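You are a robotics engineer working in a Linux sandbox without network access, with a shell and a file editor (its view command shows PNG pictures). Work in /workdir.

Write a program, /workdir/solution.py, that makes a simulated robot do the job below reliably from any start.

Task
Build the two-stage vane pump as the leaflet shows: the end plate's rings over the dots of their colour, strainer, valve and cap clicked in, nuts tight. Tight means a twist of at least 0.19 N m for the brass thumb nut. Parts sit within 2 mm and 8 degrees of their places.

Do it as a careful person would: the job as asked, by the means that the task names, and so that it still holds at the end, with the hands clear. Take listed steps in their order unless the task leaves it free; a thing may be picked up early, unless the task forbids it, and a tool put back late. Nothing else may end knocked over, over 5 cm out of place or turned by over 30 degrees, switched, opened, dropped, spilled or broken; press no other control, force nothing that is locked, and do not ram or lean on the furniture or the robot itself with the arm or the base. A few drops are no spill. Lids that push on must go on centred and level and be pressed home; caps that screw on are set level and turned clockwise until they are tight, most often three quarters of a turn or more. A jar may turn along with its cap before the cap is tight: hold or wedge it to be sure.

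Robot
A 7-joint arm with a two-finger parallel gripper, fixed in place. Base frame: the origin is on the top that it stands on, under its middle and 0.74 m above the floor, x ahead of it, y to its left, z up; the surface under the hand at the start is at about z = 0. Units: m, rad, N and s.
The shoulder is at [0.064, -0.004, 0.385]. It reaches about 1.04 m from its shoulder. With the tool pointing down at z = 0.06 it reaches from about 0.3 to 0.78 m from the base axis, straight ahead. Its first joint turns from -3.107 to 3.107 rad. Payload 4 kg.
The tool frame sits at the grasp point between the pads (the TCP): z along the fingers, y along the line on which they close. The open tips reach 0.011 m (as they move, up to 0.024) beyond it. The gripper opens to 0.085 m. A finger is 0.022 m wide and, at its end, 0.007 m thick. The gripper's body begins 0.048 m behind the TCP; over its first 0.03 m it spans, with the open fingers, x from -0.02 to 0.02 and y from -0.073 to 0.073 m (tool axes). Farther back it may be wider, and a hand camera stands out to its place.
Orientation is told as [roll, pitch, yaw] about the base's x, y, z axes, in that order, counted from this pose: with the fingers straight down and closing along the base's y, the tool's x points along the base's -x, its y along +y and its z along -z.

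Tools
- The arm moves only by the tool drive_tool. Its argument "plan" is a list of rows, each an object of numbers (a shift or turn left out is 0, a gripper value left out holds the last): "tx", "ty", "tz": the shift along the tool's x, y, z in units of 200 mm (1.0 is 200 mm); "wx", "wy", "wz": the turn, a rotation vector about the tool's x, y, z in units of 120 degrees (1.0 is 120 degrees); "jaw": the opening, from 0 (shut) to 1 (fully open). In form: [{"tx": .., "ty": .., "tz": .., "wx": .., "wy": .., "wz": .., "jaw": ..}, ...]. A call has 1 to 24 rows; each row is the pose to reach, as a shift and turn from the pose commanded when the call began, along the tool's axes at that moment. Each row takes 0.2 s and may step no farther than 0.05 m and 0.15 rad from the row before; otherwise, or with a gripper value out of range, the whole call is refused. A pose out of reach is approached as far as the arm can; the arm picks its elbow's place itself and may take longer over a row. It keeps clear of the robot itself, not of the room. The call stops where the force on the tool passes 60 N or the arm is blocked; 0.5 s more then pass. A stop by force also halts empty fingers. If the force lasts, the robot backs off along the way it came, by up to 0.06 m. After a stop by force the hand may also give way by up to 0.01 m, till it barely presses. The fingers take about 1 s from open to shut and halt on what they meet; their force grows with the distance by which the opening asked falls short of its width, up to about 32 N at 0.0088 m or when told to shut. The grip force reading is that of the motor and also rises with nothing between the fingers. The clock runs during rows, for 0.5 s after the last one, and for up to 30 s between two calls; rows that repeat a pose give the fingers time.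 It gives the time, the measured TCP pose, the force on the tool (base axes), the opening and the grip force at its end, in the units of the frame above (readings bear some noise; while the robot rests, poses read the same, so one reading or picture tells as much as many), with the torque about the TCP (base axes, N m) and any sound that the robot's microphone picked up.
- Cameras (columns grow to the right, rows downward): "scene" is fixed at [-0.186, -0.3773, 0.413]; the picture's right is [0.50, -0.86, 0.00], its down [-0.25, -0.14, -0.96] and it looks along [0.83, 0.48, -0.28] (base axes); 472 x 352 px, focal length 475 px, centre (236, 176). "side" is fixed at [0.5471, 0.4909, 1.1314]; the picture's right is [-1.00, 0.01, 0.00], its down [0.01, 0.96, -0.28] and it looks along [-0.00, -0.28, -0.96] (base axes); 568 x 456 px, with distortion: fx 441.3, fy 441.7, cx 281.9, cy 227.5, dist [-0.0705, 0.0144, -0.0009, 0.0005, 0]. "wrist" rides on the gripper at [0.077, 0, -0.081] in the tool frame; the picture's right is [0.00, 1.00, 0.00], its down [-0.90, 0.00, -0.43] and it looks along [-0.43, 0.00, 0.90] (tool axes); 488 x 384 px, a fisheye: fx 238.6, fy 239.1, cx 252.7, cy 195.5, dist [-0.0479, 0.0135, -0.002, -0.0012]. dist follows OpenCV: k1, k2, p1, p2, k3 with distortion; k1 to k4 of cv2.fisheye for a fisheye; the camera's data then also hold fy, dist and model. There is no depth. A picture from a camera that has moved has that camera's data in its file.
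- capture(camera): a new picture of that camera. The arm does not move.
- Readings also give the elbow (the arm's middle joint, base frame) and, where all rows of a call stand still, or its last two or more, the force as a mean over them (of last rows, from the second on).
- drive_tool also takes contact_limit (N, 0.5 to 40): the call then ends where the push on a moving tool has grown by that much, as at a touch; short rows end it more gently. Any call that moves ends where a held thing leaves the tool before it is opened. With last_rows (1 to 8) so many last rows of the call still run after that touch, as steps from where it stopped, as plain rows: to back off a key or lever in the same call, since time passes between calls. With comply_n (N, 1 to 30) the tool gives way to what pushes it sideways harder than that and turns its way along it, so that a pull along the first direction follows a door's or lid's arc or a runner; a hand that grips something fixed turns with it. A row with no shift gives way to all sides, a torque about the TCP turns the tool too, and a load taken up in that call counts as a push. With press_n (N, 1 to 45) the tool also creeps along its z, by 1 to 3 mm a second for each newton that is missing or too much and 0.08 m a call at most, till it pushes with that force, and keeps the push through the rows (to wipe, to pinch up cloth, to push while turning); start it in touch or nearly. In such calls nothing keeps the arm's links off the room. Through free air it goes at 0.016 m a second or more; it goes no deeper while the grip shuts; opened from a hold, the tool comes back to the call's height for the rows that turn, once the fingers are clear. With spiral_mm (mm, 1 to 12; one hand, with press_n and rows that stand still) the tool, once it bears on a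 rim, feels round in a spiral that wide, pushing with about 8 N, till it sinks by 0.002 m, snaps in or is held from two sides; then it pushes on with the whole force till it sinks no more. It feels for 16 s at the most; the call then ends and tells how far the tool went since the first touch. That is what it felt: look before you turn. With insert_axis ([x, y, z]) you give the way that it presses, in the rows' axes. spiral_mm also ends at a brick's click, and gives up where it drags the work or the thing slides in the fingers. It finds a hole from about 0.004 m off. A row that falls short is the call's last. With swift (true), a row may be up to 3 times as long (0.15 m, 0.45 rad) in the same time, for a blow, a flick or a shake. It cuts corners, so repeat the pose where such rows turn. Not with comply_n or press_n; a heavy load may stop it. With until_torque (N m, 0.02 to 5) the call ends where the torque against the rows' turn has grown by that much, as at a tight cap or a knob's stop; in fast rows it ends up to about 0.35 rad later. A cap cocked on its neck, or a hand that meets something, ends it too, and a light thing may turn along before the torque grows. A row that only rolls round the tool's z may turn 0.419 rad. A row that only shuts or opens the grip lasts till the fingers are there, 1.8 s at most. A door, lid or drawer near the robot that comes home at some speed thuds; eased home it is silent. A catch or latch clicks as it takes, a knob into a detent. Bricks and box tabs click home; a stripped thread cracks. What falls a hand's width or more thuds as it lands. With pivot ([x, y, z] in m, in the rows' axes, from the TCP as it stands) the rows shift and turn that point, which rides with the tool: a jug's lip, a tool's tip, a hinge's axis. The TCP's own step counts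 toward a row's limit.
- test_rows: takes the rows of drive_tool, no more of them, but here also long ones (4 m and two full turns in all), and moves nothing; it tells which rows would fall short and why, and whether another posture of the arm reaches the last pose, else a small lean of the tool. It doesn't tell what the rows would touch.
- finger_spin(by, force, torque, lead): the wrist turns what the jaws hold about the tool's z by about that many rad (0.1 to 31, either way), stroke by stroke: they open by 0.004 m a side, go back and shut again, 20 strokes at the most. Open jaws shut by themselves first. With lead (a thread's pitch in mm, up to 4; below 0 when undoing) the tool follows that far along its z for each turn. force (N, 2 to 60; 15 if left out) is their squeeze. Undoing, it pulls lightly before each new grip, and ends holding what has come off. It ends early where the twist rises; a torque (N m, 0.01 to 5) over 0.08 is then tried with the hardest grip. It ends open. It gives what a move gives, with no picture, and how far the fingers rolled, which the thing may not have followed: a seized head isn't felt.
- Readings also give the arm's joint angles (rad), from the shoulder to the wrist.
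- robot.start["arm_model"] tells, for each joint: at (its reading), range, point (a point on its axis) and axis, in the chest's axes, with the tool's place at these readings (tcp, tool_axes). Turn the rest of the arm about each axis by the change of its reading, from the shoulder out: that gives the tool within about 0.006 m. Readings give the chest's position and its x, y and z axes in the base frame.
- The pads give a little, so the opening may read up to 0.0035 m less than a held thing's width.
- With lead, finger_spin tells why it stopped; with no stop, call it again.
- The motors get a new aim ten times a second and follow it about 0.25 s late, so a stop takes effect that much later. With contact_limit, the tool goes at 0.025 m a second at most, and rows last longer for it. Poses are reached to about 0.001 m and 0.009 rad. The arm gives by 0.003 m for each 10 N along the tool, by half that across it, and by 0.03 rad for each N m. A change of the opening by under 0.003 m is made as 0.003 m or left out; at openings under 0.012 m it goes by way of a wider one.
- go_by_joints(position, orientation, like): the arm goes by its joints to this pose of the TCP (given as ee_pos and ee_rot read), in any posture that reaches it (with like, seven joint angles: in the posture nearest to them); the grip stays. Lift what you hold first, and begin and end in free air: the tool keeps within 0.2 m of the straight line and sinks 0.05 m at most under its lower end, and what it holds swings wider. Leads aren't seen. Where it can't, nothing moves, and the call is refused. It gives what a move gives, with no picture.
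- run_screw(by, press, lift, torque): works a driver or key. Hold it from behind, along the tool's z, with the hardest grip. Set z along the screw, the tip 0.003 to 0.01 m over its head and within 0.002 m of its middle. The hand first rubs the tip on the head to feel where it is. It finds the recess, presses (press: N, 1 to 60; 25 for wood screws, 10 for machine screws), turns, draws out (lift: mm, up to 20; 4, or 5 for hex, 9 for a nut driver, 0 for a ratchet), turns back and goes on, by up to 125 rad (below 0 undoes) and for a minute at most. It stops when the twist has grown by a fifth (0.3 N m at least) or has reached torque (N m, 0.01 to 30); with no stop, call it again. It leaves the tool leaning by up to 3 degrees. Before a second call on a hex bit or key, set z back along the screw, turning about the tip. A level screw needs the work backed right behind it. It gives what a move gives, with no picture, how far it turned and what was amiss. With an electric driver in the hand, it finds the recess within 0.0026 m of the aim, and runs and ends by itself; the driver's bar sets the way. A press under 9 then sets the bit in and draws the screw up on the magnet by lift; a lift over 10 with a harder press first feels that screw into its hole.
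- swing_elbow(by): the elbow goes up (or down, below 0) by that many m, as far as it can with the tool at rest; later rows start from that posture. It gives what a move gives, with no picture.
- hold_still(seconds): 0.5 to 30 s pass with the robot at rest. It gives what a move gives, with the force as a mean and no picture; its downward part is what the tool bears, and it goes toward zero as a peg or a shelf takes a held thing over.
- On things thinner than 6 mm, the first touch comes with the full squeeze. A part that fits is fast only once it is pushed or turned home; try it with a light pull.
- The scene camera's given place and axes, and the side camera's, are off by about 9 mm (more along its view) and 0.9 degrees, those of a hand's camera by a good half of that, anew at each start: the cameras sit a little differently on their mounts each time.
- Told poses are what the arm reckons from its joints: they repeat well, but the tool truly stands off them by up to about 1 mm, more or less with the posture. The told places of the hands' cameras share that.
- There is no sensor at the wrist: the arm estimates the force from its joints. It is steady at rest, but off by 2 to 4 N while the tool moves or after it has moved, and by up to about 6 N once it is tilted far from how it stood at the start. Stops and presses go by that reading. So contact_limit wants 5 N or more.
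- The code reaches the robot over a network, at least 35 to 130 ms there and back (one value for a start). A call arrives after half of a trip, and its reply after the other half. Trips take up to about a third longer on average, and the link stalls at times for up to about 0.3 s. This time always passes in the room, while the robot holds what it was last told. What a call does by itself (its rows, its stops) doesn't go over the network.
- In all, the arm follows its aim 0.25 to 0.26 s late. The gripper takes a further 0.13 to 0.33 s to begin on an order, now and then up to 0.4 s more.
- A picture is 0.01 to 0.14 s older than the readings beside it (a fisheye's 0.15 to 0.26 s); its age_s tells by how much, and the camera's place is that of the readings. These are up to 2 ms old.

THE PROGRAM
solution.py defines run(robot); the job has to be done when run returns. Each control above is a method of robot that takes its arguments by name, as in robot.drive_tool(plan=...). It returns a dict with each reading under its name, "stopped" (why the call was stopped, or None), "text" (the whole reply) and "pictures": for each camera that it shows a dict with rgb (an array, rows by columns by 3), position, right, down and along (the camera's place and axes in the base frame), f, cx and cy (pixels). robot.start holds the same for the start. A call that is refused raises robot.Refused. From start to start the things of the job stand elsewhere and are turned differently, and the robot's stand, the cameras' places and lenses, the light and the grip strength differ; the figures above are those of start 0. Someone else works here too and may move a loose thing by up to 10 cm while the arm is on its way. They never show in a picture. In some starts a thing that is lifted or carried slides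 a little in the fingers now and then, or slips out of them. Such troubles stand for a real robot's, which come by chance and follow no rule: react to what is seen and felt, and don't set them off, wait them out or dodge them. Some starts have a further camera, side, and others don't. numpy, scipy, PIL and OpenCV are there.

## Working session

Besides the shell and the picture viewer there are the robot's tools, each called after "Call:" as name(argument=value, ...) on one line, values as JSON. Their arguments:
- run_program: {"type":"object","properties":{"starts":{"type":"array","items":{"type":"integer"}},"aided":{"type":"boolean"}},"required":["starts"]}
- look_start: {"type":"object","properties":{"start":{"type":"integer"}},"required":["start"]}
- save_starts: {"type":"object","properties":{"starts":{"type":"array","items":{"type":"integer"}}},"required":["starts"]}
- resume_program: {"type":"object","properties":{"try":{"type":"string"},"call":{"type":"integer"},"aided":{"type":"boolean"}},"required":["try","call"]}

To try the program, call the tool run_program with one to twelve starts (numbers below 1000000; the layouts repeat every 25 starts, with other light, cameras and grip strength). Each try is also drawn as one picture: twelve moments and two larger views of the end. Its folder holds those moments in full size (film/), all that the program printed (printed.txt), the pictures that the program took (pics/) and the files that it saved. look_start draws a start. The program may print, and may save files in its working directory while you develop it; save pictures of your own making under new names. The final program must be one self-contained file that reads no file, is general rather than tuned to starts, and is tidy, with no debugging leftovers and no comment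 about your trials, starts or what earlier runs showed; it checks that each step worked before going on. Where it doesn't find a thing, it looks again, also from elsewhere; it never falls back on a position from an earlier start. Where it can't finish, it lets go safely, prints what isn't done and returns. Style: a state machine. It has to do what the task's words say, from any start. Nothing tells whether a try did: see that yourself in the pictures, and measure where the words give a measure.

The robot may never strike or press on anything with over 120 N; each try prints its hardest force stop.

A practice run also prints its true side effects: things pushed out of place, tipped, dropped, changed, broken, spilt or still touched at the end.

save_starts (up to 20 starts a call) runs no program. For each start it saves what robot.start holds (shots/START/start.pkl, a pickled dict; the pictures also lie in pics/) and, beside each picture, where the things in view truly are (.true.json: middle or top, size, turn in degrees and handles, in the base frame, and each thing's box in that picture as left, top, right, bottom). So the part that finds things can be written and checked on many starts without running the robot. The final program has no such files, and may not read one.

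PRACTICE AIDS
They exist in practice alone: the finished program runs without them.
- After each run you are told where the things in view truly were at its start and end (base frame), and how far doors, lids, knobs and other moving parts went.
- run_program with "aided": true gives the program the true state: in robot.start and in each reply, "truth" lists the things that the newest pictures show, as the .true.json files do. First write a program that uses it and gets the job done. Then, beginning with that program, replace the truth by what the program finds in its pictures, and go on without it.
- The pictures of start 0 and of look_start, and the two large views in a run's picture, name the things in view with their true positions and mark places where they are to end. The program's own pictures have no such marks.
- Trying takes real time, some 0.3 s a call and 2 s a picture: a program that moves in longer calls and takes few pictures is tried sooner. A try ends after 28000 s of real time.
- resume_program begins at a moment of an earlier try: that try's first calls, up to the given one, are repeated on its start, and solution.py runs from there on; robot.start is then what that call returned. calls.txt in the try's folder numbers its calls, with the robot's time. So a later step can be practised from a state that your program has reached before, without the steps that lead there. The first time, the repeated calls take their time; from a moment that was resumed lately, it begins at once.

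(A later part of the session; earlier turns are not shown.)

```bash
cd /workdir && cat src/g_arm.py
```

```text
# ---------------------------------------------------------------------------------------------
# The arm
# ---------------------------------------------------------------------------------------------

SHOULDER = np.array([0.06, 0.0, 0.385])
UPPER_ARM, FOREARM, WRIST_TO_TOOL = 0.4208, 0.3143, 0.3095
JOINT_LOW = np.array([-2.9, -2.1, -3.0, 0.22, -2.96, -1.98, -2.96])
JOINT_HIGH = np.array([2.9, 2.1, 3.0, 2.48, 2.96, 1.98, 2.96])
WRIST_SPARE = np.array([0.1, 0.04, 0.12])   # plans keep so far inside the last three joints' limits
STIFFNESS = 3.3 / MM    # N/m, against a push from below
SPLAY = 0.65            # such a push also moves the tool outwards: by this times its give and outreach
CARRY_PACE = 11 * MM    # in a row
TOOL_DOWN = turn(y=np.pi)


def tool_pose(place, yaw, lean=0.0):
    """The tool with its camera on the side of the yaw; a lean points the fingers to that side."""
    return shift(*place) @ turn(z=yaw + np.pi) @ turn(y=lean) @ TOOL_DOWN


def bearing(place):
    return np.arctan2(place[1] - SHOULDER[1], place[0] - SHOULDER[0])


def outreach(place):
    return np.hypot(place[0] - SHOULDER[0], place[1] - SHOULDER[1])


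def around_shoulder(angle, distance, height):
    return np.append(SHOULDER[:2] + distance * heading(angle), height)


def joints_for(tool, like=None):
    """Joint angles that reach a tool pose with the elbow up (the easiest or the most alike), or None."""
    wrist = carry(tool, -WRIST_TO_TOOL * UP) - SHOULDER
    bend = (wrist @ wrist - UPPER_ARM ** 2 - FOREARM ** 2) / (2 * UPPER_ARM * FOREARM)
    if abs(bend) > 1:
        return None
    swing, elbow = np.arctan2(wrist[1], wrist[0]), np.arccos(bend)
    lift = (np.arctan2(np.hypot(*wrist[:2]), wrist[2])
            - np.arctan2(FOREARM * np.sin(elbow), UPPER_ARM + FOREARM * bend))
    rest = inverse(turn(z=swing) @ turn(y=lift + elbow)) @ tool @ turn(z=np.pi)
    roll, pitch = np.arctan2(rest[1, 2], rest[0, 2]), np.arccos(np.clip(rest[2, 2], -1, 1))
    spin = yaw_of(turn(y=-pitch) @ turn(z=-roll) @ rest)
    choices = [np.array([swing, lift, 0, elbow, wrap(flip - roll), side * pitch, wrap(flip - spin)])
               for flip, side in ((0, 1), (np.pi, -1))]
    choices = [q for q in choices if np.all(q > JOINT_LOW) and np.all(q < JOINT_HIGH)]
    return min(choices, key=strain if like is None else lambda q: np.abs(q - like).sum(), default=None)


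def strain(joints):
    """How far the wrist is twisted from its easiest posture."""
    return abs(joints[4]) + 0.5 * abs(joints[6])


def arm_at(joints):
    """The elbow's place, the wrist's place and the tool's pose at some joint angles."""
    elbow = (shift(*SHOULDER) @ turn(z=joints[0]) @ turn(y=joints[1]) @ turn(z=-joints[2])
             @ shift(z=UPPER_ARM))
    wrist = elbow @ turn(y=joints[3]) @ turn(z=-joints[4]) @ shift(z=FOREARM)
    tool = wrist @ turn(y=joints[5]) @ turn(z=np.pi - joints[6]) @ shift(z=WRIST_TO_TOOL)
    return place_of(elbow), place_of(wrist), tool


def strays(first, last):
    """Whether the tool swings wide or low while the joints go evenly between two postures."""
    path = np.array([place_of(arm_at(joints)[2]) for joints in np.linspace(first, last, 9)])
    line = np.linspace(path[0], path[-1], 20)
    return cKDTree(line).query(path)[0].max() > 0.15 or path[:, 2].min() < line[:, 2].min() - 0.035


def is_bent(*angles):
    """Whether a joint keeps well to one side of zero."""
    return min(angles) > 0.15 or max(angles) < -0.15


def between(start, end, pace=40 * MM):
    """Poses along the straight line after a start up to an end, at most a pace apart."""
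    way, angles = place_of(end) - place_of(start), turn_of(inverse(start) @ end)
    count = int(max(1, np.ceil(np.linalg.norm(way) / pace),
                    np.ceil(np.linalg.norm(angles) / min(0.13, 10 * pace))))
    return [shift(*way * k / count) @ start @ turn(*angles * k / count)
            for k in range(1, count + 1)]


class Stop(NamedTuple):
    """A pose of the tool, and the posture that the arm has there."""
    pose: np.ndarray
    joints: np.ndarray


def is_straight(first, last):
    """Whether the move between two stops is better made on a line than by the joints."""
    return (apart(first.pose, last.pose) < 0.25 and angle_between(first.pose, last.pose) < 0.12
            and np.abs(first.joints - last.joints).max() < 1.5)


class Arm:
    """The robot's controls in terms of poses; aim is the pose that it was last told."""

    def __init__(self, robot):
        self.robot, self.heard = robot, ""
        self.note(robot.start)
        self.aim = self.tool
        tool = shift(*robot.start["ee_pos"])
        axes = np.array(robot.start["arm_model"]["tool_axes"]).T
        tool[:3, :3] = Rotation.from_matrix(axes).as_matrix()
        self.camera = Camera(robot.start["pictures"]["wrist"], tool)

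    def note(self, reply):
        self.reply = reply
        self.tool = shift(*reply["ee_pos"])
        self.tool[:3, :3] = Rotation.from_euler("xyz", reply["ee_rot"]).as_matrix()
        self.tool = self.tool @ TOOL_DOWN
        self.gap = reply["finger_gap"]
        self.force = np.array(reply["ft_force"])
        self.joints = np.array(reply["joint angles"])
        self.heard += "".join(line for line in reply["text"].splitlines() if "heard" in line)

    @property
    def stop(self):
        return Stop(self.aim, self.joints)

    def has_heard_snap(self):
        return "snap" in self.heard or "click" in self.heard

    def drive(self, poses, gap=None, **options):
        """Runs through poses; returns whether it got through without a stop."""
        for first in range(0, len(poses), 24):
            rows = []
            for pose in poses[first:first + 24]:
                step = inverse(self.aim) @ pose
                numbers = np.concatenate([place_of(step) / 0.2, turn_of(step) / (120 * DEG)])
                rows.append(dict(zip(("tx", "ty", "tz", "wx", "wy", "wz"), numbers.tolist())))
                if gap is not None:
                    rows[-1]["jaw"] = float(np.clip(gap / FULL_GAP, 0, 1))
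            self.note(self.robot.drive_tool(plan=rows, **options))
            if self.reply["stopped"]:
                self.aim = self.tool
                return False
            self.aim = pose
        return True

    def line(self, pose, pace=40 * MM, gap=None, **options):
        return self.drive(between(self.aim, pose, pace), gap, **options)

    def settle(self, pose, within):
        """Goes gently to a pose and corrects what the joints' friction leaves over, unless it touches."""
        if not self.line(pose, pace=5 * MM, contact_limit=15):
            return False
        for _ in range(4):
            miss = inverse(self.tool) @ pose
            if (np.linalg.norm((place_of(pose) - place_of(self.tool))[:2]) < within
                    and np.linalg.norm(turn_of(miss)) < 0.008):
                break
            self.line(self.aim @ nudge(0.7 * np.concatenate([place_of(miss), turn_of(miss)])))
        self.aim = pose
        return True

    def lift(self, height, pace=40 * MM):
        """Goes straight up into free air, where the tool stands at its aim again."""
        free = self.line(shift(z=height) @ self.aim, pace)
        if apart(self.aim, self.tool) > 1.5 * MM:
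            self.aim = self.tool
        return free

    def press(self, force, sink=0.0, spiral=None):
        """Pushes straight down on what is to sink by so much, and eases off again.

        With a spiral's width, it feels round for a hole.
        """
        place, give = place_of(self.tool), force / STIFFNESS
        slant = 0.0 if spiral else SPLAY * outreach(place) * give / (give + max(sink, 0))
        way = np.append(-slant * heading(bearing(place)), -1)
        axis = way @ self.aim[:3, :3] / np.linalg.norm(way)
        options = dict(spiral_mm=spiral / MM) if spiral else {}
        if self.drive([self.aim] * 5, press_n=force, insert_axis=axis.tolist(), **options):
            origin = self.tool if spiral else self.aim
            crept = origin[2, 3] - self.tool[2, 3] + max(self.force[2], 0) / STIFFNESS
            self.aim = shift(*crept * way) @ origin
        self.pressed = self.reply  # dev
        self.line(shift(z=1 * MM) @ self.tool)

    def grip(self, gap):
        self.drive([self.aim], gap)

    def spin(self, **options):
        """Turns what the jaws hold; returns whether that ended at the torque asked for."""
        self.note(self.robot.finger_spin(**options))
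        self.aim = self.tool
        return "twist" in self.reply["text"]

    def by_joints(self, pose, joints, halvings=3):
        """Swings the joints evenly to a posture, in shorter legs if the whole one is too wide."""
        if not (halvings and strays(self.joints, joints)):
            angles = Rotation.from_matrix((pose @ inverse(TOOL_DOWN))[:3, :3]).as_euler("xyz")
            with contextlib.suppress(self.robot.Refused):
                self.note(self.robot.go_by_joints(position=place_of(pose).tolist(),
                                                  orientation=angles.tolist(), like=joints.tolist()))
                self.aim = self.tool if self.reply["stopped"] else pose
                return not self.reply["stopped"]
            print('   refused', halvings, self.joints, joints, file=LOG)  # dev
        if not halvings:
            return self.line(pose)
        middle = (self.joints + joints) / 2
        return (self.by_joints(arm_at(middle)[2], middle, halvings - 1)
                and self.by_joints(pose, joints, halvings - 1))

    def glide(self, pose, joints):
        """Takes the tool along the way that it would go by the joints, but at the carrying pace."""
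        tools = [arm_at(posture)[2] for posture in np.linspace(self.joints, joints, 200)]
        error, path = place_of(self.aim) - place_of(tools[0]), [self.aim]
        for share, tool in zip(np.linspace(1, 0, len(tools)), tools):
            tool = shift(*share * error) @ tool
            if not share or apart(tool, path[-1]) > CARRY_PACE or angle_between(tool, path[-1]) > 0.07:
                path.append(tool)
        return self.drive(path[1:]) and apart(self.tool, pose) < 5 * MM

    def go(self, stop, loaded):
        """One leg of a route.  A load goes slowly, unless the wrist is too near to being straight."""
        pose, joints = stop
        if is_straight(self.stop, stop):
            return self.line(pose, CARRY_PACE if loaded else 40 * MM)
        if loaded and abs(self.joints[2]) < 0.2 and is_bent(self.joints[5], joints[5]):
            done = self.glide(pose, joints); print('   glide', done, self.joints - joints, angle_between(self.tool, pose), file=LEGS)  # dev
            return done  # dev
            return self.glide(pose, joints)
        return self.by_joints(pose, joints)

    def look(self):
        self.drive([self.aim] * 2)
        picture = self.robot.capture(camera="wrist")["pictures"]["wrist"]
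        return View(self.camera, picture, self.gap)
```

```bash
cd /workdir && cat src/h_plan.py
```

```text
# ---------------------------------------------------------------------------------------------
# Clearance and routes
# ---------------------------------------------------------------------------------------------

PERCHES = ((0.6, 1.3), (0.2, 1.5))      # shoulder and elbow angles that hold the wrist high


class Room:
    """The obstacles at one moment, as a cloud of points over the bench's top.

    Bumps are tool poses that could not be reached because the hand met something on its way down.
    """

    def __init__(self, bodies, floor, clutter=(), bumps=()):
        self.points = np.vstack([body.skin for body in bodies] + list(clutter))
        self.bodies, self.floor, self.bumps, self.shafts = bodies, floor, bumps, {}
        self.middles = np.array([body.middle for body in bodies])
        self.spans = np.array([body.shape.span for body in bodies])
        self.tall = [body for body in bodies if body.kind == "leaflet"]

    def distance(self, points, reach=20 * MM):
        """How far each of some points is from the nearest body, up to a reach."""
        centre, least = points.mean(axis=0), np.full(len(points), reach)
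        reach += np.linalg.norm(points - centre, axis=1).max()
        near = np.linalg.norm(self.middles - centre, axis=1) < self.spans + reach
        for body in itertools.compress(self.bodies, near):
            least = np.minimum(least, body.distance(points))
        return least

    def around(self, body, reach=20 * MM):
        """The distance from a body to the nearest obstacle, up to a reach."""
        near = np.sum((self.points - body.middle) ** 2, axis=1) < (body.shape.span + reach) ** 2
        return body.distance(self.points[near]).min(initial=reach)

    def hand_clearance(self, tool, gap, reach=20 * MM):
        """The distance from the hand to the nearest obstacle, up to a reach."""
        points = carry(inverse(tool), self.points)
        points[:, 1] = np.abs(points[:, 1])
        least = self.distance(carry(tool, tip_corners(gap)), reach).min()
        for body in hand_bodies(round(gap, 3))[:4]:
            local = carry(inverse(body.pose), points)
            low = min(block.low for block in body.shape.solids)
            near = (np.all(np.abs(local[:, :2]) < body.shape.half + reach, axis=1)
                    & (local[:, 2] > low - reach) & (local[:, 2] < body.shape.height + reach))
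            least = body.shape.distance(local[near]).min(initial=least)
        return min(least, carry(tool, hand_corners(round(gap, 3)))[:, 2].min() - self.floor)

    def arm_is_clear(self, joints):
        elbow, wrist, _ = arm_at(joints)
        bones = np.linspace(elbow, wrist, 10)
        return (wrist[2] > self.floor + 0.1
                and all(body.distance(bones).min() > 0.07 for body in self.tall))

    def is_free(self, tool, gap, margin, load=None):
        """Whether the hand, and a body that it holds (given in the tool frame), are clear."""
        if load and self.around(Body(load.kind, tool @ load.pose), 2 * margin) < margin:
            return False
        return self.hand_clearance(tool, gap, 2 * margin) >= margin

    def allows(self, tool, gap, margin, load=None):
        joints = joints_for(tool)
        return (joints is not None and self.arm_is_clear(joints)
                and self.is_free(tool, gap, margin, load))

    def has_shaft(self, tool, gaps, height, margin):
        """Whether the hand can go straight up from a pose at each of some openings."""
        if any(apart(tool, bump) < 15 * MM and angle_between(tool, bump) < 22 * DEG for bump in self.bumps):
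            return False
        key = (tool.round(4).tobytes(), gaps, height, margin)
        if key not in self.shafts:
            rises = (tip_allowance(margin), height, *np.arange(10 * MM, height, 15 * MM))
            self.shafts[key] = all(self.allows(shift(z=rise) @ tool, gap, margin)
                                   for rise in rises for gap in gaps)
        return self.shafts[key]


def tip_allowance(margin):
    """How much less room than a margin will do under the fingertips."""
    return max(margin - TIP_CLEAR + 0.3 * MM, 0)


def tip_corners(gap):
    return np.array([(x, side * (gap / 2 + thick), tip_reach(gap)) for side in (-1, 1)
                     for x in (-PAD_HALF_WIDTH, PAD_HALF_WIDTH) for thick in (0, 7 * MM)])


@lru_cache(maxsize=None)
def hand_corners(gap):
    return np.vstack([carry(body.pose, raised(block.at + block.half * sign * np.ones((2, 1)),
                                              [block.low, block.high]))
                      for body in hand_bodies(gap) for block in body.shape.solids
                      for sign in itertools.product((-1, 1), repeat=2)])


def way_points(end, loaded):
    """Stops that may lie on the way to or from the end of a route."""
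    pose, angle = end.pose, bearing(place_of(end.pose))
    alike, upright = [pose @ shift(z=-0.08)], []
    for height, outwards in ((0.1, 0), (0.14, 0), (0.18, 0), (0.22, 0), (0.28, 0), (0.36, 0),
                             (0.16, 0.06), (0.26, 0.06)):
        if height > pose[2, 3] + 5 * MM:
            alike.append(shift(*outwards * heading(angle), height - pose[2, 3]) @ pose)
            if pose[2, 2] > -0.97:
                upright.append(tool_pose(place_of(alike[-1]), np.arctan2(-pose[0, 1], pose[1, 1]) + np.pi))
    upright += [tool_pose(around_shoulder(angle, distance, height), angle)
                for distance, height in ((0.42, 0.3), (0.3, 0.3), (0.36, 0.18))]
    stops = [Stop(pose, joints_for(pose, end.joints)) for pose in alike]
    stops += [Stop(pose, joints_for(pose)) for pose in upright]
    for lift, elbow in () if loaded else PERCHES:
        joints = np.array([end.joints[0], lift, 0, elbow, *end.joints[4:]])
        stops.append(Stop(arm_at(joints)[2], joints))
    return [stop for stop in stops if stop.joints is not None]


def leg_is_free(room, first, last, ends, gap, load):
    """Whether the way between two stops stays clear.

    The margin grows with the distance from the stops, and from the ends of the whole route.
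    """
    def margin_at(tool, poses, most):
        return min(most, 1 * MM + 0.3 * min(apart(tool, pose) for pose in poses))

    (start, joints), (end, last_joints) = first, last
    if is_straight(first, last):
        return all(room.allows(pose, gap, margin_at(pose, ends, 6 * MM), load)
                   for pose in between(start, end, 15 * MM))
    count = 4 + int(np.abs(last_joints - joints).max() * 8 + apart(start, end) / (30 * MM))
    for part in spread(count, 1, least=1):
        posture = joints + part * (last_joints - joints)
        tool = arm_at(posture)[2]
        margin = max(margin_at(tool, (start, end), 30 * MM), margin_at(tool, ends, 6 * MM))
        if not (room.arm_is_clear(posture) and room.is_free(tool, gap, margin, load)):
            return False
    return True


def leg_cost(first, last):
    return 0.3 + np.abs(last.joints - first.joints).max() + 3 * apart(first.pose, last.pose)


def find_route(room, start, goal, gap, load=None):
    """The stops of the shortest clear route from a stop to a pose, or None.  Loads are kept low."""
    end = Stop(goal, joints_for(goal))
    if end.joints is None:
        return None
    stops = [end, *way_points(start, bool(load)), *way_points(end, bool(load)), start]
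    level = max(start.pose[2, 3], goal[2, 3])
    queue, reached = [(0.0, 0.0, [len(stops) - 1])], set()
    while queue:
        _, cost, path = heapq.heappop(queue)
        here = stops[path[-1]]
        if path[-1] in reached:
            continue
        if cost and not leg_is_free(room, stops[path[-2]], here, (start.pose, goal), gap, load):
            continue
        if here is end:
            return [stops[index] for index in path[1:]]
        reached.add(path[-1])
        for index, stop in enumerate(stops):
            if index not in reached:
                total = cost + leg_cost(here, stop)
                total += 2 * (not is_straight(here, stop) and strays(here.joints, stop.joints))
                total += 20 * max(stop.pose[2, 3] - level, 0) * bool(load)
                ahead = leg_cost(stop, end) if index else 0
                heapq.heappush(queue, (total + ahead, total, path + [index]))
    return None


# ---------------------------------------------------------------------------------------------
# Grasps
# ---------------------------------------------------------------------------------------------

HOVER = 55 * MM            # the hand stands so far over a grasp while it looks
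TIP_CLEAR = 1.2 * MM       # the fingertips keep so far over what a part rests on
SPIN_COVER = 0.5           # the least share of its grip zone by which a part is screwed down
LEANS = np.array([0, 10, -10, 17, -17, 25, -25, 30, -30, 38, -38, 45, -45, 52, 60, 65]) * DEG
TURNS = np.arange(24) * 15 * DEG


@dataclass(frozen=True)
class Care:
    """What a grasp has to meet."""
    margin: float       # the room round the hand
    sideways: float     # the most that it leans out of the arm's plane (a sine)
    cover: float        # the least share of the part's grip zone that is between the pads
    skew: float = 0.0   # how far the closing jaws may have to turn a vane

    def suits(self, tool):
        across = heading(bearing(place_of(tool)) + np.pi / 2)
        joints = joints_for(tool) if abs(tool[:2, 2] @ across) <= self.sideways else None
        return joints is not None and np.all(np.abs(joints[4:]) < JOINT_HIGH[4:] - WRIST_SPARE)


CARES = (Care(2.5 * MM, 0.45, 0.25), Care(2.5 * MM, 1.0, 0.25), Care(1 * MM, 1.0, 0.25, 12 * DEG),
         Care(1 * MM, 0.45, 0.05), Care(1 * MM, 1.0, 0.05, 12 * DEG), Care(1 * MM, 1.0, 0.05, 22 * DEG))


@dataclass
class Goal:
    """Where a held part is let go.

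    On its way down the part meets its guide when it is a stroke above that pose.  The fingers
    stay above the deck.  The pose may be turned by multiples of the repeat angle (0: by any).
    """
    pose: np.ndarray
    deck: float
    stroke: float = 0.0
    repeat: float = 0.0
    lean: float = 67 * DEG      # the most that the hand may lean there
    on_pump: bool = False
    spun: bool = False          # the part must lie on the tool's axis


@dataclass
class Transfer:
    """A way to take a part and put it down: hold is the part's pose in the tool frame."""
    source: np.ndarray
    hold: np.ndarray
    width: float
    opening: float
    target: np.ndarray
    goal: Goal


@dataclass
class Drag:
    """A way to draw a stator nearer with the shut fingers in its bore."""
    hook: np.ndarray            # the tool's pose in the bore, relative to the stator's place
    way: np.ndarray


def closings(part, care):
    """The tool yaws at which level jaws fit a part, each with the part's width there."""
    axes, size = part.pose[:3, :3], np.append(2 * part.shape.half, part.shape.height)
    yaws = np.arctan2(axes[1], axes[0])
    if part.kind in ROUND and abs(axes[2, 2]) > 0.85:
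        return [(yaws[2 if is_askew(part) else 0] + angle, size[0]) for angle in TURNS]
    if part.kind in ROUND:
        return [(yaws[2] + k * np.pi / 2, size[2 * (k % 2)]) for k in range(4)]
    skews = (0, care.skew, -care.skew) if care.skew and part.kind in VANES else (0,)
    return [(yaws[k] + angle + skew, size[k])
            for k in range(3) if abs(axes[2, k]) < 0.3 and size[k] < FULL_GAP - 15 * MM
            for angle in (-np.pi / 2, np.pi / 2) for skew in skews]


def grip_zone(kind, endwise):
    """Points of a part that the pads ought to cover."""
    shape = SHAPES[kind]
    half = np.minimum(shape.half, 4 * MM) * (endwise or kind not in ROUND)
    band = np.array(GRIP_BAND[kind]) * MM if kind in GRIP_BAND and not endwise else (0, shape.height)
    heights = np.linspace(*band, 30)
    return np.array(list(itertools.product(*(np.linspace(-h, h, 5) for h in half), heights)))


def holds(room, part, tool, width, target, goal, care):
    """Holds with the tool turned as given, those that cover most of the grip zone first."""
    zone = grip_zone(part.kind, abs(tool[:3, 1] @ part.pose[:3, 2]) > 0.7)
    centred = inverse(moved_to(tool, carry(part.pose, zone.mean(axis=0)))) @ part.pose
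    zone, tip = carry(centred, zone), tip_reach(width)
    sides = np.array([0] if goal.spun else [0, -2, 2, -4, 4, -6, 6, -8, 8, -9, 9, -10, 10]) * MM
    depths, least = np.arange(-12, 20, 0.5) * MM, SPIN_COVER if goal.spun else care.cover
    across = np.abs(zone[:, 0] - sides[:, None]) < PAD_HALF_WIDTH - 1.5 * MM
    bite = depths - zone[:, 2, None]
    along = (bite > (1.5 * MM if part.kind in ROUND else 0)) & (bite < 24 * MM)
    cover = across.astype(float) @ along / len(zone)
    offsets = np.stack(np.broadcast_arrays(sides[:, None], 0.0, depths - tip), -1)
    for pose, level in ((part.pose, part.bottom), (target, goal.deck)):
        corners = carry(pose @ inverse(centred), offsets[:, :, None] + tip_corners(width))
        cover[corners[..., 2].min(axis=2) < level + TIP_CLEAR] = 0
        good = cover > least
        if good.any():
            clear = room.distance(corners[good].reshape(-1, 3) + tip_allowance(care.margin) * UP)
            cover[good] *= clear.reshape(good.sum(), -1).min(axis=1) >= care.margin
    found = []
    for row, side, places in zip(cover, sides, offsets):
        best = row.argmax()
        found += [(row[k] * (1 - 20 * abs(side)), shift(*-places[k]) @ centred)
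                  for k in range(best, max(best - 20, -1), -6)
                  if row[k] > max(least, 0.4 * row[best])]
    return [hold for _, hold in sorted(found, key=lambda f: -f[0])[:12]]


def squared(kind, hold):
    """A hold after the closing jaws have turned the part flat against them."""
    across, middle = hold[1, :3], SHAPES[kind].middle
    flat = across * (1, 1, 0) if kind in ROUND and abs(across[2]) < 0.7 else np.round(across)
    return hold @ shift(*middle) @ turn(*np.cross(flat, across)) @ shift(*-middle)


def turnings(part, goal, reference, care):
    """The ways to turn a part into a goal's attitude about the jaws' line, the easiest first.

    Each is the tool's pose at the part, the part's width, the part and its pose at the goal.
    At the goal the camera is best on the side of the reference yaw.
    """
    found = []
    poses = [part.pose] + ([] if part.kind in ONE_WAY_UP else [flipped(part.kind, part.pose)])
    for (yaw, width), lean in itertools.product(closings(part, care), LEANS):
        tool = tool_pose(part.middle, yaw, lean) @ shift(z=-15 * MM)
        if not care.suits(tool):
            continue
        hold = inverse(tool) @ part.pose
        effort = (0.1 * strain(joints_for(tool))
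                  + 3 * np.linalg.norm(turn_of(inverse(hold) @ squared(part.kind, hold))))
        for pose in poses:
            up = tool[:3, :3].T @ pose[:3, :3] @ goal.pose[2, :3]
            last_lean = np.arctan2(up[0], -up[2])
            if abs(up[1]) > 0.3 or abs(last_lean) > goal.lean:
                continue
            first = tool_pose((0, 0, 0), reference, last_lean) @ inverse(tool) @ pose
            first = yaw_of(first @ inverse(goal.pose))
            for angle in TURNS:
                miss = wrap(first + angle, goal.repeat) if goal.repeat else 0.0
                if abs(miss) <= 7.5 * DEG:
                    cost = (abs(lean) + abs(last_lean) + 0.5 * (lean ** 2 + last_lean ** 2)
                            + 0.5 * abs(wrap(angle, np.pi)) + 0.05 * abs(wrap(angle)) + effort)
                    found.append((cost, tool, width, pose, first + angle - miss))
    middle = carry(goal.pose, part.shape.middle)
    for _, tool, width, pose, spin in sorted(found, key=lambda f: f[0]):
        target = shift(*middle) @ turn(z=spin) @ shift(*-middle) @ goal.pose
        yield tool, width, Body(part.kind, pose), target


def plan_transfer(room, part, goal, reference, care):
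    """The easiest grasp that has room at the part, at the goal and between them, or None."""
    blocked, tries = set(), 0
    for tool, width, held, target in turnings(part, goal, reference, care):
        arrival = target @ inverse(squared(part.kind, inverse(tool) @ held.pose))
        here, there = tool.tobytes(), (*arrival[:3, :2].round(2).flat, round(tool[2, 0], 2))
        if here in blocked or there in blocked or not care.suits(arrival):
            continue
        cramped = {here, there}
        for hold in holds(room, held, tool, width, target, goal, care):
            load = Body(part.kind, squared(part.kind, hold))
            first, last = held.pose @ inverse(hold), target @ inverse(load.pose)
            opening = next((gap for gap in (width + 18 * MM, width + 8 * MM)
                            if room.has_shaft(first, (gap, width), HOVER, care.margin)), None)
            arrives = room.has_shaft(last, (width + 8 * MM, width), goal.stroke + 30 * MM, care.margin)
            cramped -= {opening and here, arrives and there}
            if opening and arrives:
                first, last = shift(z=HOVER) @ first, shift(z=goal.stroke + 20 * MM) @ last
                if find_route(room, Stop(first, joints_for(first)), last, width, load):
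                    return Transfer(held.pose, hold, width, opening, target, goal)
                tries += 10
                break
        blocked |= cramped
        tries += not cramped
        if tries > 60:
            break
    return None


def free_spots(room, part, base, count=5):
    """Spots within easy reach where a part can be put down, the best first."""
    spots = plan_grid((-0.36, -0.16), (0.36, 0.14), 20 * MM).reshape(-1, 2)
    spots = carry(base.pose, raised(spots, 0.0))
    spots[:, 2] = room.floor
    free = cKDTree(room.points[:, :2]).query(spots[:, :2])[0] - part.shape.radius
    reach = np.linalg.norm(spots[:, :2] - SHOULDER[:2], axis=1)
    cost = (4 * np.maximum(0.07 - free, 0) + 2 * np.maximum(np.abs(reach - 0.48) - 0.08, 0)
            + 0.5 * np.linalg.norm(spots - part.middle, axis=1)
            + 0.2 * np.linalg.norm(spots - base.middle, axis=1))
    chosen = []
    for index in np.argsort(cost):
        if (len(chosen) < count and free[index] > 15 * MM
                and all(np.linalg.norm(spots[index] - other) > 50 * MM for other in chosen)):
            chosen.append(spots[index])
    return chosen


def staging_goals(room, part, base, hops):
    """Goals on the bench after which a part can be stood up within so many hops, this included."""
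    spots = free_spots(room, part, base)
    if attitude(part) != INVERTED:
        for spot in spots:
            yield Goal(shift(*spot), room.floor)
    if attitude(part) != STANDING and hops > 1:
        for spot, angle in itertools.product(spots, np.array([0, 180, 45, -45, 90, -90]) * DEG):
            pose = part.pose if attitude(part) == LYING else turn(y=-np.pi / 2)
            pose = turn(z=bearing(spot) + angle - np.arctan2(-pose[1, 2], -pose[0, 2])) @ pose
            yield Goal(resting(part.kind, pose, spot), room.floor, repeat=2 * np.pi)
    if attitude(part) == INVERTED and hops > 2:
        for spot in spots:
            yield Goal(resting(part.kind, turn(x=np.pi), spot), room.floor)


def hooks(room, part, care):
    """The tool's poses, relative to a stator's place, with the shut fingers in its bore."""
    bore, depth = shift(*part.middle[:2], part.bottom), 13 * MM
    low_corner = shift(PAD_HALF_WIDTH, 0, -tip_reach(0.0))
    for angle in np.array([0, 20, -20, 40, -40]) * DEG:
        yaw = bearing(part.middle) + angle
        for lean in LEANS[LEANS >= 0]:
            place = np.append(heading(yaw) * (depth * np.tan(lean) - 12 * MM), part.shape.height - depth)
            hook = tool_pose(place, yaw, lean) @ low_corner
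            if lean < 55 * DEG and room.has_shaft(bore @ hook, (0.0,), HOVER, care.margin):
                yield hook
                break


def drags(room, part, care):
    """The ways to draw a stator that stands far off towards the robot, the best first."""
    if "stator" not in part.kind or attitude(part) != STANDING or is_askew(part):
        return
    away, bore = bearing(part.middle), np.append(part.middle[:2], part.bottom)
    ways = [np.append(-length * heading(away + angle * DEG), 0)
            for length in np.arange(0.03, 0.25, 0.03) for angle in range(-75, 76, 15)]
    ways = sorted((way for way in ways if outreach(bore + way) > 0.62),
                  key=lambda way: outreach(bore + way) + 0.3 * np.linalg.norm(way))
    for hook, way in itertools.product(hooks(room, part, care), ways):
        if all(room.around(Body(part.kind, step @ part.pose)) > 8 * MM
               and room.allows(step @ shift(*bore) @ hook, 0.0, care.margin)
               for step in between(np.eye(4), shift(*way), 10 * MM)):
            yield Drag(hook, way)
```

```bash
cd /workdir && head -c 29000 src/k_job.py
```

```text
# ---------------------------------------------------------------------------------------------
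# The job
# ---------------------------------------------------------------------------------------------

HEADROOM = 0.27         # nothing on the bench stands higher than this
MOST_TROUBLES = 6       # at one step
MOST_PLANS = 14         # for one step
FEEL_FORCE = 10         # N, while a part feels for its hole
FEEL_WIDTH = 3 * MM
CLICK_FORCE = 30        # N, in the grip
PUSH_FORCE = 40         # N, with the fingertips
NUT_TORQUE = 0.24       # N m
THREAD_PITCH = 1.0      # mm
SEAT_MERIT = 0.08


@dataclass(eq=False)
class Step:
    """One part of the leaflet.  Heights are those of its underside over the base's, in mm."""
    kind: str
    x: float
    y: float
    seat: float
    entry: float        # where it meets the shaft, the studs or its hole
    deck: float         # the top of the stack under the fingers
    fall: float = 0.0   # it is let go so far over its seat
    yaw: float = 0.0


def leaflet_steps(red=1):
    """The steps in the leaflet's order, for a base whose red dot is on the given side."""
    shaft, studs = 98, 133
    both = (-1, 1)
    return [
        Step("tall rotor", 0, SHAFT_Y, 38, shaft, 38),
        Step("tall stator", 0, 0, 38, studs, 38),
        *(Step("tall vane", side * VANE_X, SHAFT_Y, 38, 68, 68, fall=15) for side in both),
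        Step("middle plate", 0, 0, 68, studs, 68),
        Step("short rotor", 0, SHAFT_Y, 76, shaft, 76),
        Step("short stator", 0, 0, 76, studs, 76),
        *(Step("short vane", side * VANE_X, SHAFT_Y, 76, 94, 94, fall=10) for side in both),
        Step("end plate", 0, 0, 94, studs, 94, yaw=np.pi * (red < 0)),
        Step("cap", 0, 0, 99, 104, 104),
        Step("valve", red * PORT_X, 0, 96, 104, 104),
        Step("strainer", -red * PORT_X, 0, 96, 104, 104),
        *(Step("spacer", side * STUD_X, 0, 104, studs, 104) for side in both),
        *(Step("nut", side * STUD_X, 0, 120, studs, 120) for side in both)]


class Trouble(Exception):
    """Something that the present state can't deal with."""


class Assembler:
    """The state machine: each state is a method that returns the next one."""

    def __init__(self, robot):
        self.robot, self.arm = robot, Arm(robot)
        self.stand = Body("robot stand", np.eye(4))
        self.base = self.leaflet = None
        self.floor = HEADROOM   # all that isn't known lies below this height
        self.sweep = list(np.array([0, 45, -45, 90, -90, 20, -20, 135, -135]) * DEG)
        self.views = []         # pictures kept for the camera's calibration
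        self.surveys = 0
        self.things = []        # what lies on the bench
        self.unchecked = []     # those things of which it isn't known whether they can stay
        self.clutter = []       # points on things that have no model
        self.bumps = []         # grasps of the present step at which the hand met something
        self.built = []         # what sits on the base
        self.steps = leaflet_steps()
        self.troubles = self.plans = 0
        self.part = self.transfer = self.pull = None
        self.hold = None        # the held part's pose in the tool frame
        self.fastened = False   # whether the present part was felt to go home

    def run(self, state=None):
        state = state or self.find_base
        while state:
            self.entering(state)  # dev
            try:
                state = state()
            except Exception as trouble:
                print(f"{state.__name__}: {trouble}")
                if not isinstance(trouble, (Trouble, self.robot.Refused)): traceback.print_exc(file=LOG)  # dev
                if isinstance(trouble, SystemError): raise  # dev
                self.say('TROUBLE', trouble, self.extra())  # dev
                self.troubles += 1
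                state = self.recover if self.troubles <= MOST_TROUBLES + 3 else None
        if self.steps:
            print("Not done:", ", ".join(step.kind for step in self.steps))

    # ----- what is known -----

    def others(self, *without):
        bodies = [self.base, self.leaflet] + self.built + self.things
        return [body for body in bodies if body and body not in without]

    def room(self, *without):
        return Room([self.stand] + self.others(*without), self.floor, self.clutter, self.bumps)

    def seat_of(self, step, rise=0.0):
        return self.base.pose @ level_pose(step.x * MM, step.y * MM, (step.seat + rise) * MM, step.yaw)

    def goal_of(self, step):
        spun = step.kind == "nut"
        return Goal(self.seat_of(step, step.fall), self.floor + step.deck * MM,
                    (step.entry - step.seat - step.fall) * MM, repeat_angle(step.kind),
                    lean=(2 if spun else 32) * DEG, on_pump=True, spun=spun)

    def far_yaw(self):
        """The direction along the base that points away from the robot."""
        away = bearing(place_of(self.base.pose))
        return away + wrap(yaw_of(self.base.pose) - away, np.pi)

    def holds_part(self):
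        return self.hold is not None and abs(self.arm.gap - self.transfer.width + 1 * MM) < 3 * MM

    def is_on_guide(self, part):
        """Whether a part that was on its way in stands over its seat."""
        if not (self.transfer and self.transfer.goal.on_pump) or attitude(part) != STANDING:
            return False
        offset = part.middle - carry(self.transfer.target, part.shape.middle)
        return np.hypot(*offset[:2]) < 3 * MM and offset[2] < self.transfer.goal.stroke

    def tool_at(self, rise):
        """The tool's pose that has the held part so far above its target."""
        return shift(z=rise) @ self.transfer.target @ inverse(self.hold)

    def rise(self):
        """How far the held part is above its target."""
        return (self.arm.tool @ self.hold)[2, 3] - self.transfer.target[2, 3]

    # ----- moving and looking -----

    def travel(self, goal):
        arm = self.arm
        load = None if self.hold is None else Body(self.part.kind, self.hold)
        room = self.room(self.part) if load else self.room()
        route = find_route(room, arm.stop, goal, arm.gap, load)
        if route is None:
            raise Trouble("there is no free way")
        if not all(arm.go(stop, bool(load)) for stop in route):
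            raise Trouble("the arm was stopped on its way")

    def look_at(self, target, distance, yaw, leans=(15, 28, 0, 40, -15, 52, -30)):
        """Views of a point from the first pose that has room: one, or none."""
        room = self.room()
        for angle, lean in itertools.product((0, 30, -30, 70, -70), leans):
            tool = tool_pose((0, 0, 0), yaw + angle * DEG, lean * DEG)
            tool = shift(*(target - carry(tool @ self.arm.camera.mount, distance * UP))) @ tool
            if (tool[2, 3] > 0.09 and room.allows(tool, FULL_GAP, 20 * MM)
                    and strain(joints_for(tool)) < 2.6):
                self.travel(tool)
                return [self.arm.look()]
        return []

    def look_round(self, spot):
        """Close views from three sides of the top of what stands at a spot."""
        points = self.room().points
        top = points[np.linalg.norm((points - spot)[:, :2], axis=1) < 30 * MM, 2].max(initial=0.0)
        return [view for angle in (-70, 0, 70)
                for view in self.look_at(np.append(spot[:2], top), 0.2, bearing(spot) + angle * DEG)]

    def reach_down(self, tool, beyond=0.0):
        """Lowers the empty hand to a pose, or to a touch at most so far beyond it."""
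        arm = self.arm
        if not (arm.settle(shift(z=20 * MM) @ tool, within=0.6 * MM)
                and arm.line(shift(z=-beyond) @ tool, pace=5 * MM, contact_limit=8)):
            self.say('touch', (arm.tool[2, 3] - tool[2, 3]) / MM, arm.force)  # dev
            if arm.tool[2, 3] > tool[2, 3] + 2.5 * MM:
                self.bumps.append(tool)
                raise Trouble("the hand met something")
            arm.lift(1 * MM)

    def lower_to(self, rise, within):
        """Lowers the held part through free air to so far above its target."""
        if not self.arm.settle(self.tool_at(rise), within):
            raise Trouble(f"the {self.part.kind} was stopped on its way down")

    def let_go(self):
        self.arm.grip(self.transfer.width + 8 * MM)
        self.hold = None
        self.arm.lift(self.transfer.goal.stroke + 30 * MM, pace=15 * MM)

    # ----- states that find things -----

    def find_base(self):
        """Looks for the pump's base, from one place after the other."""
        merit, self.base = locate_base([self.arm.look()], [self.stand])
        self.say('base', merit)  # dev
        if merit > 0.3:
            return self.overlook
        self.base = None
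        return self.move_on

    def move_on(self):
        if not self.sweep:
            print("The pump's base is nowhere to be seen.")
            return None
        angle = self.sweep.pop(0)
        self.travel(tool_pose(around_shoulder(angle, 0.42, 0.38), angle))
        return self.find_base

    def overlook(self):
        """Makes sure of the base from high above, and finds the leaflet that stands beside it."""
        middle, views = self.base.middle, []
        place = around_shoulder(bearing(middle) + 0.1 * np.sin(2 * self.troubles),
                                np.clip(outreach(middle), 0.3, 0.52), 0.35)
        for angle in (90, 0, -90):
            self.travel(tool_pose(place, self.far_yaw() + angle * DEG))
            views.append(self.arm.look())
        merit, seen = locate_base(views[1:2], [self.stand])
        if merit < 0.3:
            raise Trouble("what looked like the base isn't it")
        base = max((Body("base", seen.pose @ turn(z=angle)) for angle in (0, np.pi)),
                   key=lambda base: calibrate(base, views).support)
        fit = calibrate(base, views)
        support, leaflet = locate_leaflet(views, base, [base])
        self.say('overlook', merit, fit.support, support)  # dev
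        if min(fit.support, support) < 0.5:
            raise Trouble("the base and its leaflet can't be made out")
        self.base, self.leaflet, self.views, self.floor = base, leaflet, views, 0.0
        return self.read_dots

    def read_dots(self):
        """Looks at the base closely from all sides and reads on which side its red dot is."""
        middle = carry(self.base.pose, 50 * MM * UP)
        for angle, leans in ((-90, (0, -12)), (0, (25, 12)), (0, (0, -12)), (90, (-25, -12)), (90, (0, 12))):
            self.views += self.look_at(middle, 0.24, self.far_yaw() + (angle + 8 * self.troubles) * DEG, leans)
        fit = calibrate(self.base, self.views)
        red = red_side(self.base, DOT_POINTS, self.views[3:])
        self.say('dots', red, fit.support, len(self.views))  # dev
        if not red or fit.support < 0.5:
            raise Trouble("the dots on the base can't be read")
        self.steps = leaflet_steps(red)
        return self.survey

    def survey(self):
        """Looks over the whole bench, each time from other places, and finds what lies there."""
        columns = (0.36, 0.18, 0.0, -0.2, -0.4)
        spots = np.array([(x, -0.11) for x in columns] + [(x, 0.11) for x in columns[::-1]])
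        spots += 0.06 * heading(2.4 * self.surveys) * (self.surveys > 0)
        views = self.look_round(self.part.middle) if self.part else []
        for target in carry(self.base.pose, raised(spots, 0.0)):
            views += self.look_at(target, 0.29, bearing(target))
        if self.views:
            fit = calibrate(self.base, self.views + views)
            self.say('calibrated', fit.values / np.repeat([MM, DEG, MM, DEG], 3), fit.support)  # dev
            self.floor, views, self.views = self.base.pose[2, 3], self.views[3:] + views, []
        self.surveys += 1
        if refine(self.leaflet, views, [self.base], doubt=(5, 5, 0, 0, 0, 2)).support < 0.45:
            self.say('leaflet lost')  # dev
            self.leaflet = locate_leaflet(views, self.base, [self.base])[1]
        fixed = [self.stand, self.leaflet, self.base] + self.built
        step = self.steps[0]
        finder = Finder(views, self.base, fixed, (self.part or step).kind if self.troubles else None)
        rises = np.arange(0, step.entry - step.seat, 4) if finder.astray == step.kind else ()
        hints = self.things + [Body(step.kind, self.seat_of(step, rise)) for rise in rises]
        self.things = finder.find([step.kind for step in self.steps] + list(FIXTURES), hints)
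        known = fixed + self.things
        self.clutter = [points[is_unexplained(points, known)] for points in self.clutter[:1]]
        self.clutter.append(find_clutter(views, self.base, known))
        self.unchecked = [body for body in self.things
                          if body.kind not in (step.kind, *FIXTURES) and self.troubles < 3]
        self.surveyed(views)  # dev
        return self.choose

    # ----- states that move a part -----

    def choose(self):
        """Picks the part for the next step, and the grasp that takes it there or to a free spot."""
        self.plans += 1
        if not self.steps or self.plans > MOST_PLANS:
            return self.retreat
        kind = self.steps[0].kind
        parts = [body for body in self.things if body.kind == kind]
        if not parts:
            raise Trouble(f"the {kind} isn't to be seen")
        parts.sort(key=lambda body: (body is not self.part, apart(body.pose, self.base.pose)))
        for self.part in filter(self.is_on_guide, parts):
            rise = self.part.middle[2] - carry(self.transfer.target, self.part.shape.middle)[2]
            self.part.pose = shift(z=rise) @ self.transfer.target
            needs_hand = kind in PLUGS | {"nut"} and not self.fastened
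            return self.approach if needs_hand or rise > 2 * MM else self.check
        while self.unchecked:
            if self.gets_hemmed_in(self.unchecked[-1]) and self.sets_aside(self.unchecked[-1]):
                return self.approach
            self.unchecked.pop()
        for care, self.part in itertools.product(CARES, parts):
            room = self.room(self.part)
            self.transfer = self.plan(room, self.part, care)
            if self.transfer:
                return self.approach
            for self.pull in itertools.islice(drags(room, self.part, care), 12):
                if self.plan(room, Body(kind, shift(*self.pull.way) @ self.part.pose), care):
                    return self.drag
        return self.make_room

    def make_room(self):
        """Draws a part that can't be grasped nearer, or takes a neighbour out of its way."""
        part = self.part
        for self.pull in drags(self.room(part), part, CARES[0]):
            return self.drag
        near = sorted(neighbours(part, self.things, 60 * MM), key=lambda body: -overlap(body, part))
        if any(self.sets_aside(body) for body in near if body.kind not in FIXTURES):
            return self.approach
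        raise Trouble(f"the {part.kind} can't be grasped")

    def gets_hemmed_in(self, part):
        """Whether the growing stack would leave no room to grasp a part."""
        if part not in self.things or overlap(part, self.base) < -40 * MM:
            return False
        earlier = itertools.takewhile(lambda step: step.kind != part.kind, self.steps)
        stack = [Body(step.kind, self.seat_of(step)) for step in earlier]
        room = Room([self.stand] + self.others(part) + stack, self.floor, self.clutter)
        return not self.plan(room, part, CARES[0])

    def sets_aside(self, part):
        """Plans to take a part to a free spot; returns whether there is a way."""
        room = self.room(part)
        for care in CARES:
            transfer = self.plan_staging(room, part, care)
            if transfer:
                self.part, self.transfer = part, transfer
                return True
        return False

    def plan(self, room, part, care, hops=3):
        """The first of the transfers that bring a part to its seat, or None."""
        return self.plan_seating(room, part, care) or self.plan_staging(room, part, care, hops)

    def plan_seating(self, room, part, care):
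        if attitude(part) != STANDING or is_askew(part):
            return None
        step = next(step for step in self.steps if step.kind == part.kind)
        return plan_transfer(room, part, self.goal_of(step), self.far_yaw(), care)

    def plan_staging(self, room, part, care, hops=3):
        """The first of at most so many transfers that stand a part up on a free spot, or None."""
        for goal in staging_goals(room, part, self.base, hops):
            transfer = plan_transfer(room, part, goal, bearing(place_of(goal.pose)), care)
            if transfer:
                staged = Body(part.kind, transfer.target)
                left = {STANDING: 0, LYING: 1, INVERTED: 2}[attitude(staged)]
                if self.plan_staging(room, staged, care, left) if left else self.plan_seating(room, staged, care):
                    return transfer
        return None

    def make_sure_of_part(self, doubt=(4, 4, 0, 0, 0, 8), rounds=(WIDE, NARROW)):
        """Looks where exactly the part lies; returns whether that is about where it was thought."""
        part, before, hover = self.part, self.part.pose, self.arm.aim
        views, others = [self.arm.look()], self.others(part)
        if views[0].sees(part.skin, others).mean() < 0.35:
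            views += self.look_round(part.middle)
            self.travel(hover)
        fit = refine(part, views, others, doubt, rounds)
        merit = fit.support * likeness(part, views, others)
        self.say('shown %.2f' % views[0].sees(part.skin, others).mean())  # dev
        self.keep(views[0], 'hover', fit, before, merit)  # dev
        if merit < 0.15 and fit.support < 0.5:
            part.pose = before
            raise Trouble(f"the {part.kind} isn't where it was")
        return np.abs(carry(before, part.shape.skin) - part.skin).max() < 5 * MM

    def drag(self):
        """Hooks the shut fingers into a stator's bore and draws it within reach."""
        arm, part, pull = self.arm, self.part, self.pull

        def hook():
            return shift(*part.middle[:2], part.bottom) @ pull.hook

        self.travel(shift(z=HOVER) @ hook())
        self.make_sure_of_part()
        arm.grip(0.0)
        self.reach_down(hook())
        slack = 7 * MM * pull.way / np.linalg.norm(pull.way)
        arm.line(shift(*pull.way + slack) @ arm.aim, pace=5 * MM, contact_limit=20)
        self.say('drawn', arm.reply['stopped'], arm.force)  # dev
        arm.line(shift(*-slack) @ arm.aim)
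        part.pose = shift(*(place_of(arm.aim) - place_of(hook()))[:2]) @ part.pose
        arm.lift(HOVER)
        arm.grip(FULL_GAP)
        self.make_sure_of_part((6, 6, 0, 0, 0, 15), ((12, 10, 8), WIDE, NARROW))
        return self.choose

    def approach(self):
        """Goes over the part and looks where exactly it lies."""
        transfer = self.transfer
        if not self.is_on_guide(self.part):
            self.part.pose = transfer.source
        self.say('plan', self.part.kind, 'hold', place_of(transfer.hold) / MM, 'up', transfer.hold[:3, 2], transfer.goal.on_pump, round(transfer.opening, 3))  # dev
        self.arm.grip(transfer.opening)
        self.travel(shift(z=HOVER) @ self.part.pose @ inverse(transfer.hold))
        return self.grasp if self.make_sure_of_part() else self.choose

    def grasp(self):
        arm, part, planned = self.arm, self.part, self.transfer.hold
        tool = part.pose @ inverse(planned)
        is_flat = part.skin[:, 2].max() - part.bottom < 6 * MM     # then feel for what it lies on
        self.reach_down(tool, beyond=6 * MM * is_flat)
        arm.grip(0.0)
        self.hold = moved_to(planned, place_of(inverse(arm.tool) @ part.pose))
        self.hold[1, 3] = planned[1, 3]
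        self.hold = squared(part.kind, self.hold)
        self.say('gripped %.1f/%.1f' % (arm.gap / MM, self.transfer.width / MM), arm.reply['finger_force'], place_of(self.hold) / MM, arm.force)  # dev
        if not self.holds_part():
            arm.grip(self.transfer.opening)
            raise Trouble(f"the fingers haven't got the {part.kind}")
        if self.is_on_guide(part) and part.kind not in PLUGS:
            return self.insert
        if not (arm.line(shift(z=10 * MM) @ tool, pace=5 * MM)
                and arm.line(shift(z=HOVER) @ tool, pace=20 * MM)):
            raise Trouble(f"the {part.kind} didn't come up")
        return self.bring

    def bring(self):
        """Carries the part over its goal and looks how it sits in the hand."""
        arm, part, goal = self.arm, self.part, self.transfer.goal
        self.travel(self.tool_at(goal.stroke + 20 * MM))
        view = arm.look()
        if not self.holds_part():
            raise Trouble(f"the {part.kind} has slipped out")
        part.pose = view.tool @ self.hold
        expected = part.pose  # dev
        fit = refine(part, [view], doubt=(1, 0.5, 1.5, 0.3, 2, 2 if "rotor" in part.kind else 0.3),
                     axes=view.tool)
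        self.keep(view, 'hand', fit, expected)  # dev
        self.hold = inverse(view.tool) @ part.pose
        return self.insert if goal.on_pump else self.set_down

    def set_down(self):
        arm = self.arm
        self.lower_to(8 * MM, within=1 * MM)
        arm.line(self.tool_at(-2 * MM), pace=2 * MM, contact_limit=5)
        self.say('set down', self.rise() / MM, arm.force)  # dev
        self.part.pose = self.transfer.target
        self.let_go()
        return self.choose

    def insert(self):
        """Lowers the part into its place; where it catches on a rim, it feels its way in."""
        arm, kind = self.arm, self.part.kind
        arm.heard = ""
        if self.rise() > self.transfer.goal.stroke:
            self.lower_to(self.transfer.goal.stroke + 4 * MM, within=0.3 * MM)
        self.say('settled', self.offset(), arm.force)  # dev
        for _ in range(4):
            arm.line(shift(z=-self.rise() - 1.5 * MM) @ arm.aim, pace=5 * MM, contact_limit=8)
            self.say('down', self.offset(), arm.force, self.extra())  # dev
            if not self.holds_part():
                raise Trouble(f"the {kind} has slipped out")
            if kind in PLUGS:
                return self.click
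            if kind == "nut" and self.rise() < 8 * MM:
                return self.screw
            if self.rise() < 2.5 * MM:
                return self.release
            arm.press(FEEL_FORCE, spiral=FEEL_WIDTH)
            self.say('spiral', self.offset(), arm.force, self.extra())  # dev
        raise Trouble(f"the {kind} doesn't go in")

    def click(self):
        """Presses a plug home; if it stays on the rim, it feels its way in and presses again."""
        arm = self.arm
        for force, spiral in ((CLICK_FORCE, None), (FEEL_FORCE, FEEL_WIDTH), (CLICK_FORCE, None)):
            arm.press(force, self.rise(), spiral)
            self.say('press', self.offset(), arm.pressed['ft_force'], arm.force, arm.heard)  # dev
            if arm.has_heard_snap():
                return self.release
            if not spiral and self.rise() < 3 * MM:
                return self.push_home
        raise Trouble(f"the {self.part.kind} doesn't go in")

    def push_home(self):
        """Lets go of a plug that hasn't snapped in and pushes on its top with the shut fingers."""
        arm, part = self.arm, self.part
        self.let_go()
        part.pose = self.transfer.target
        arm.grip(0.0)
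        tool = tool_pose(carry(part.pose, (part.shape.height + tip_reach(0.0)) * UP), self.far_yaw())
        self.travel(shift(z=20 * MM) @ tool)
        arm.line(shift(z=-3 * MM) @ tool, pace=5 * MM, contact_limit=8)
        self.say('on top', (place_of(arm.tool) - place_of(tool)) / MM, arm.force, self.extra())  # dev
        arm.press(PUSH_FORCE, arm.tool[2, 3] - tool[2, 3])
        self.say('pushed', (place_of(arm.tool) - place_of(tool)) / MM, arm.pressed['ft_force'], arm.heard)  # dev
        arm.lift(40 * MM, pace=10 * MM)
        if not arm.has_heard_snap():
            raise Trouble(f"the {part.kind} doesn't click in")
        self.fastened = True
        return self.check

    def screw(self):
        """Runs a nut down its stud till it twice bears the twist, then gives it the hardest grip."""
        arm, tight = self.arm, 0
        for _ in range(8):
            bore = arm.spin(by=31, force=15, torque=NUT_TORQUE, lead=THREAD_PITCH)
            self.say('spin', round(self.rise() / MM, 1), self.extra())  # dev
            if arm.gap < self.transfer.width / 2:
                raise Trouble("the fingers have lost the nut")
            tight = tight + 1 if bore else 0
            if tight == 2:
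                arm.spin(by=1.5, force=60, torque=2 * NUT_TORQUE)
                self.say('last', round(self.rise() / MM, 1), self.extra())  # dev
                return self.release
        raise Trouble("the nut doesn't get tight")

    def release(self):
        self.fastened = True
        self.let_go()
        return self.check

    def check(self):
        """Looks whether the part sits in its place, and from other sides too if that is unclear."""
        part = self.part
        seat = shift(z=-self.steps[0].fall * MM) @ self.transfer.target
        self.arm.grip(FULL_GAP)
        view = self.arm.look()
        if not self.sits(seat, [view]) and not self.sits(seat, self.look_round(place_of(seat))):
            raise Trouble(f"the {part.kind} isn't in its place")
        self.things.remove(part)
        self.built.append(part)
        self.steps.pop(0)
        self.negative(view)  # dev
        self.part = self.transfer = None
        self.troubles = self.plans = 0
        self.fastened, self.bumps = False, []
        return self.choose

    def sits(self, seat, views):
        self.part.pose = seat
        seen, others = Body(self.part.kind, seat), self.others(self.part)
        fit = refine(seen, views, others, doubt=(0.5, 0.5, 2, 0, 0, 2))
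        merit = fit.support * likeness(seen, views, others)
        self.part.pose = seen.pose; self.keep(views[0], 'seat', fit, seat, merit); self.part.pose = seat  # dev
        return merit > SEAT_MERIT and apart(seen.pose, seat) < 2.5 * MM

    # ----- states that get out of trouble -----

    def recover(self):
        """Frees the hand and goes up, to look afresh or to give up."""
        arm = self.arm
        arm.drive([arm.aim] * 3)
        if self.holds_part() and self.troubles <= MOST_TROUBLES + 1:
            return self.put_away
        if self.hold is not None:
            spot = np.append((arm.tool @ self.hold)[:2, 3], self.floor)
            self.part.pose, self.hold = resting(self.part.kind, self.part.pose, spot), None
            arm.grip(self.transfer.width + 8 * MM)
        arm.lift(max(self.floor + 0.17 - arm.aim[2, 3], 0.01), pace=15 * MM)
        arm.grip(FULL_GAP)
        if self.troubles > MOST_TROUBLES:
            return self.retreat
        if not self.leaflet:
            return self.move_on
        return self.read_dots if self.views else self.survey

    def put_away(self):
        """Puts the held part down on a free spot, to be grasped anew."""
        arm, part, room = self.arm, self.part, self.room(self.part)
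        if apart(arm.tool, self.base.pose) < 0.2:
            arm.lift(max(self.floor + 0.15 - (arm.tool @ self.hold)[2, 3], 0.01), pace=10 * MM)
        for spot, angle in itertools.product(free_spots(room, part, self.base), sorted(wrap(TURNS), key=abs)):
            target = resting(part.kind, turn(z=angle) @ self.transfer.target, spot)
            tool = shift(z=10 * MM) @ target @ inverse(self.hold)
            if CARES[0].suits(tool) and room.has_shaft(tool, (self.transfer.width + 8 * MM,), HOVER, 2 * MM):
                self.transfer.target, self.transfer.goal = target, Goal(target, self.floor)
                return self.bring
        raise Trouble(f"there is no place for the {part.kind}")

    def retreat(self):
        """Takes the hand clear of the pump."""
        if self.leaflet:
            angle = bearing(self.base.middle)
            self.travel(tool_pose(around_shoulder(angle, 0.36, 0.33), angle))
        return None


def run(robot):
    Assembler(robot).run()
```

```bash
cd /workdir && tail -c +29001 src/k_job.py
```

```text
(no output)
```

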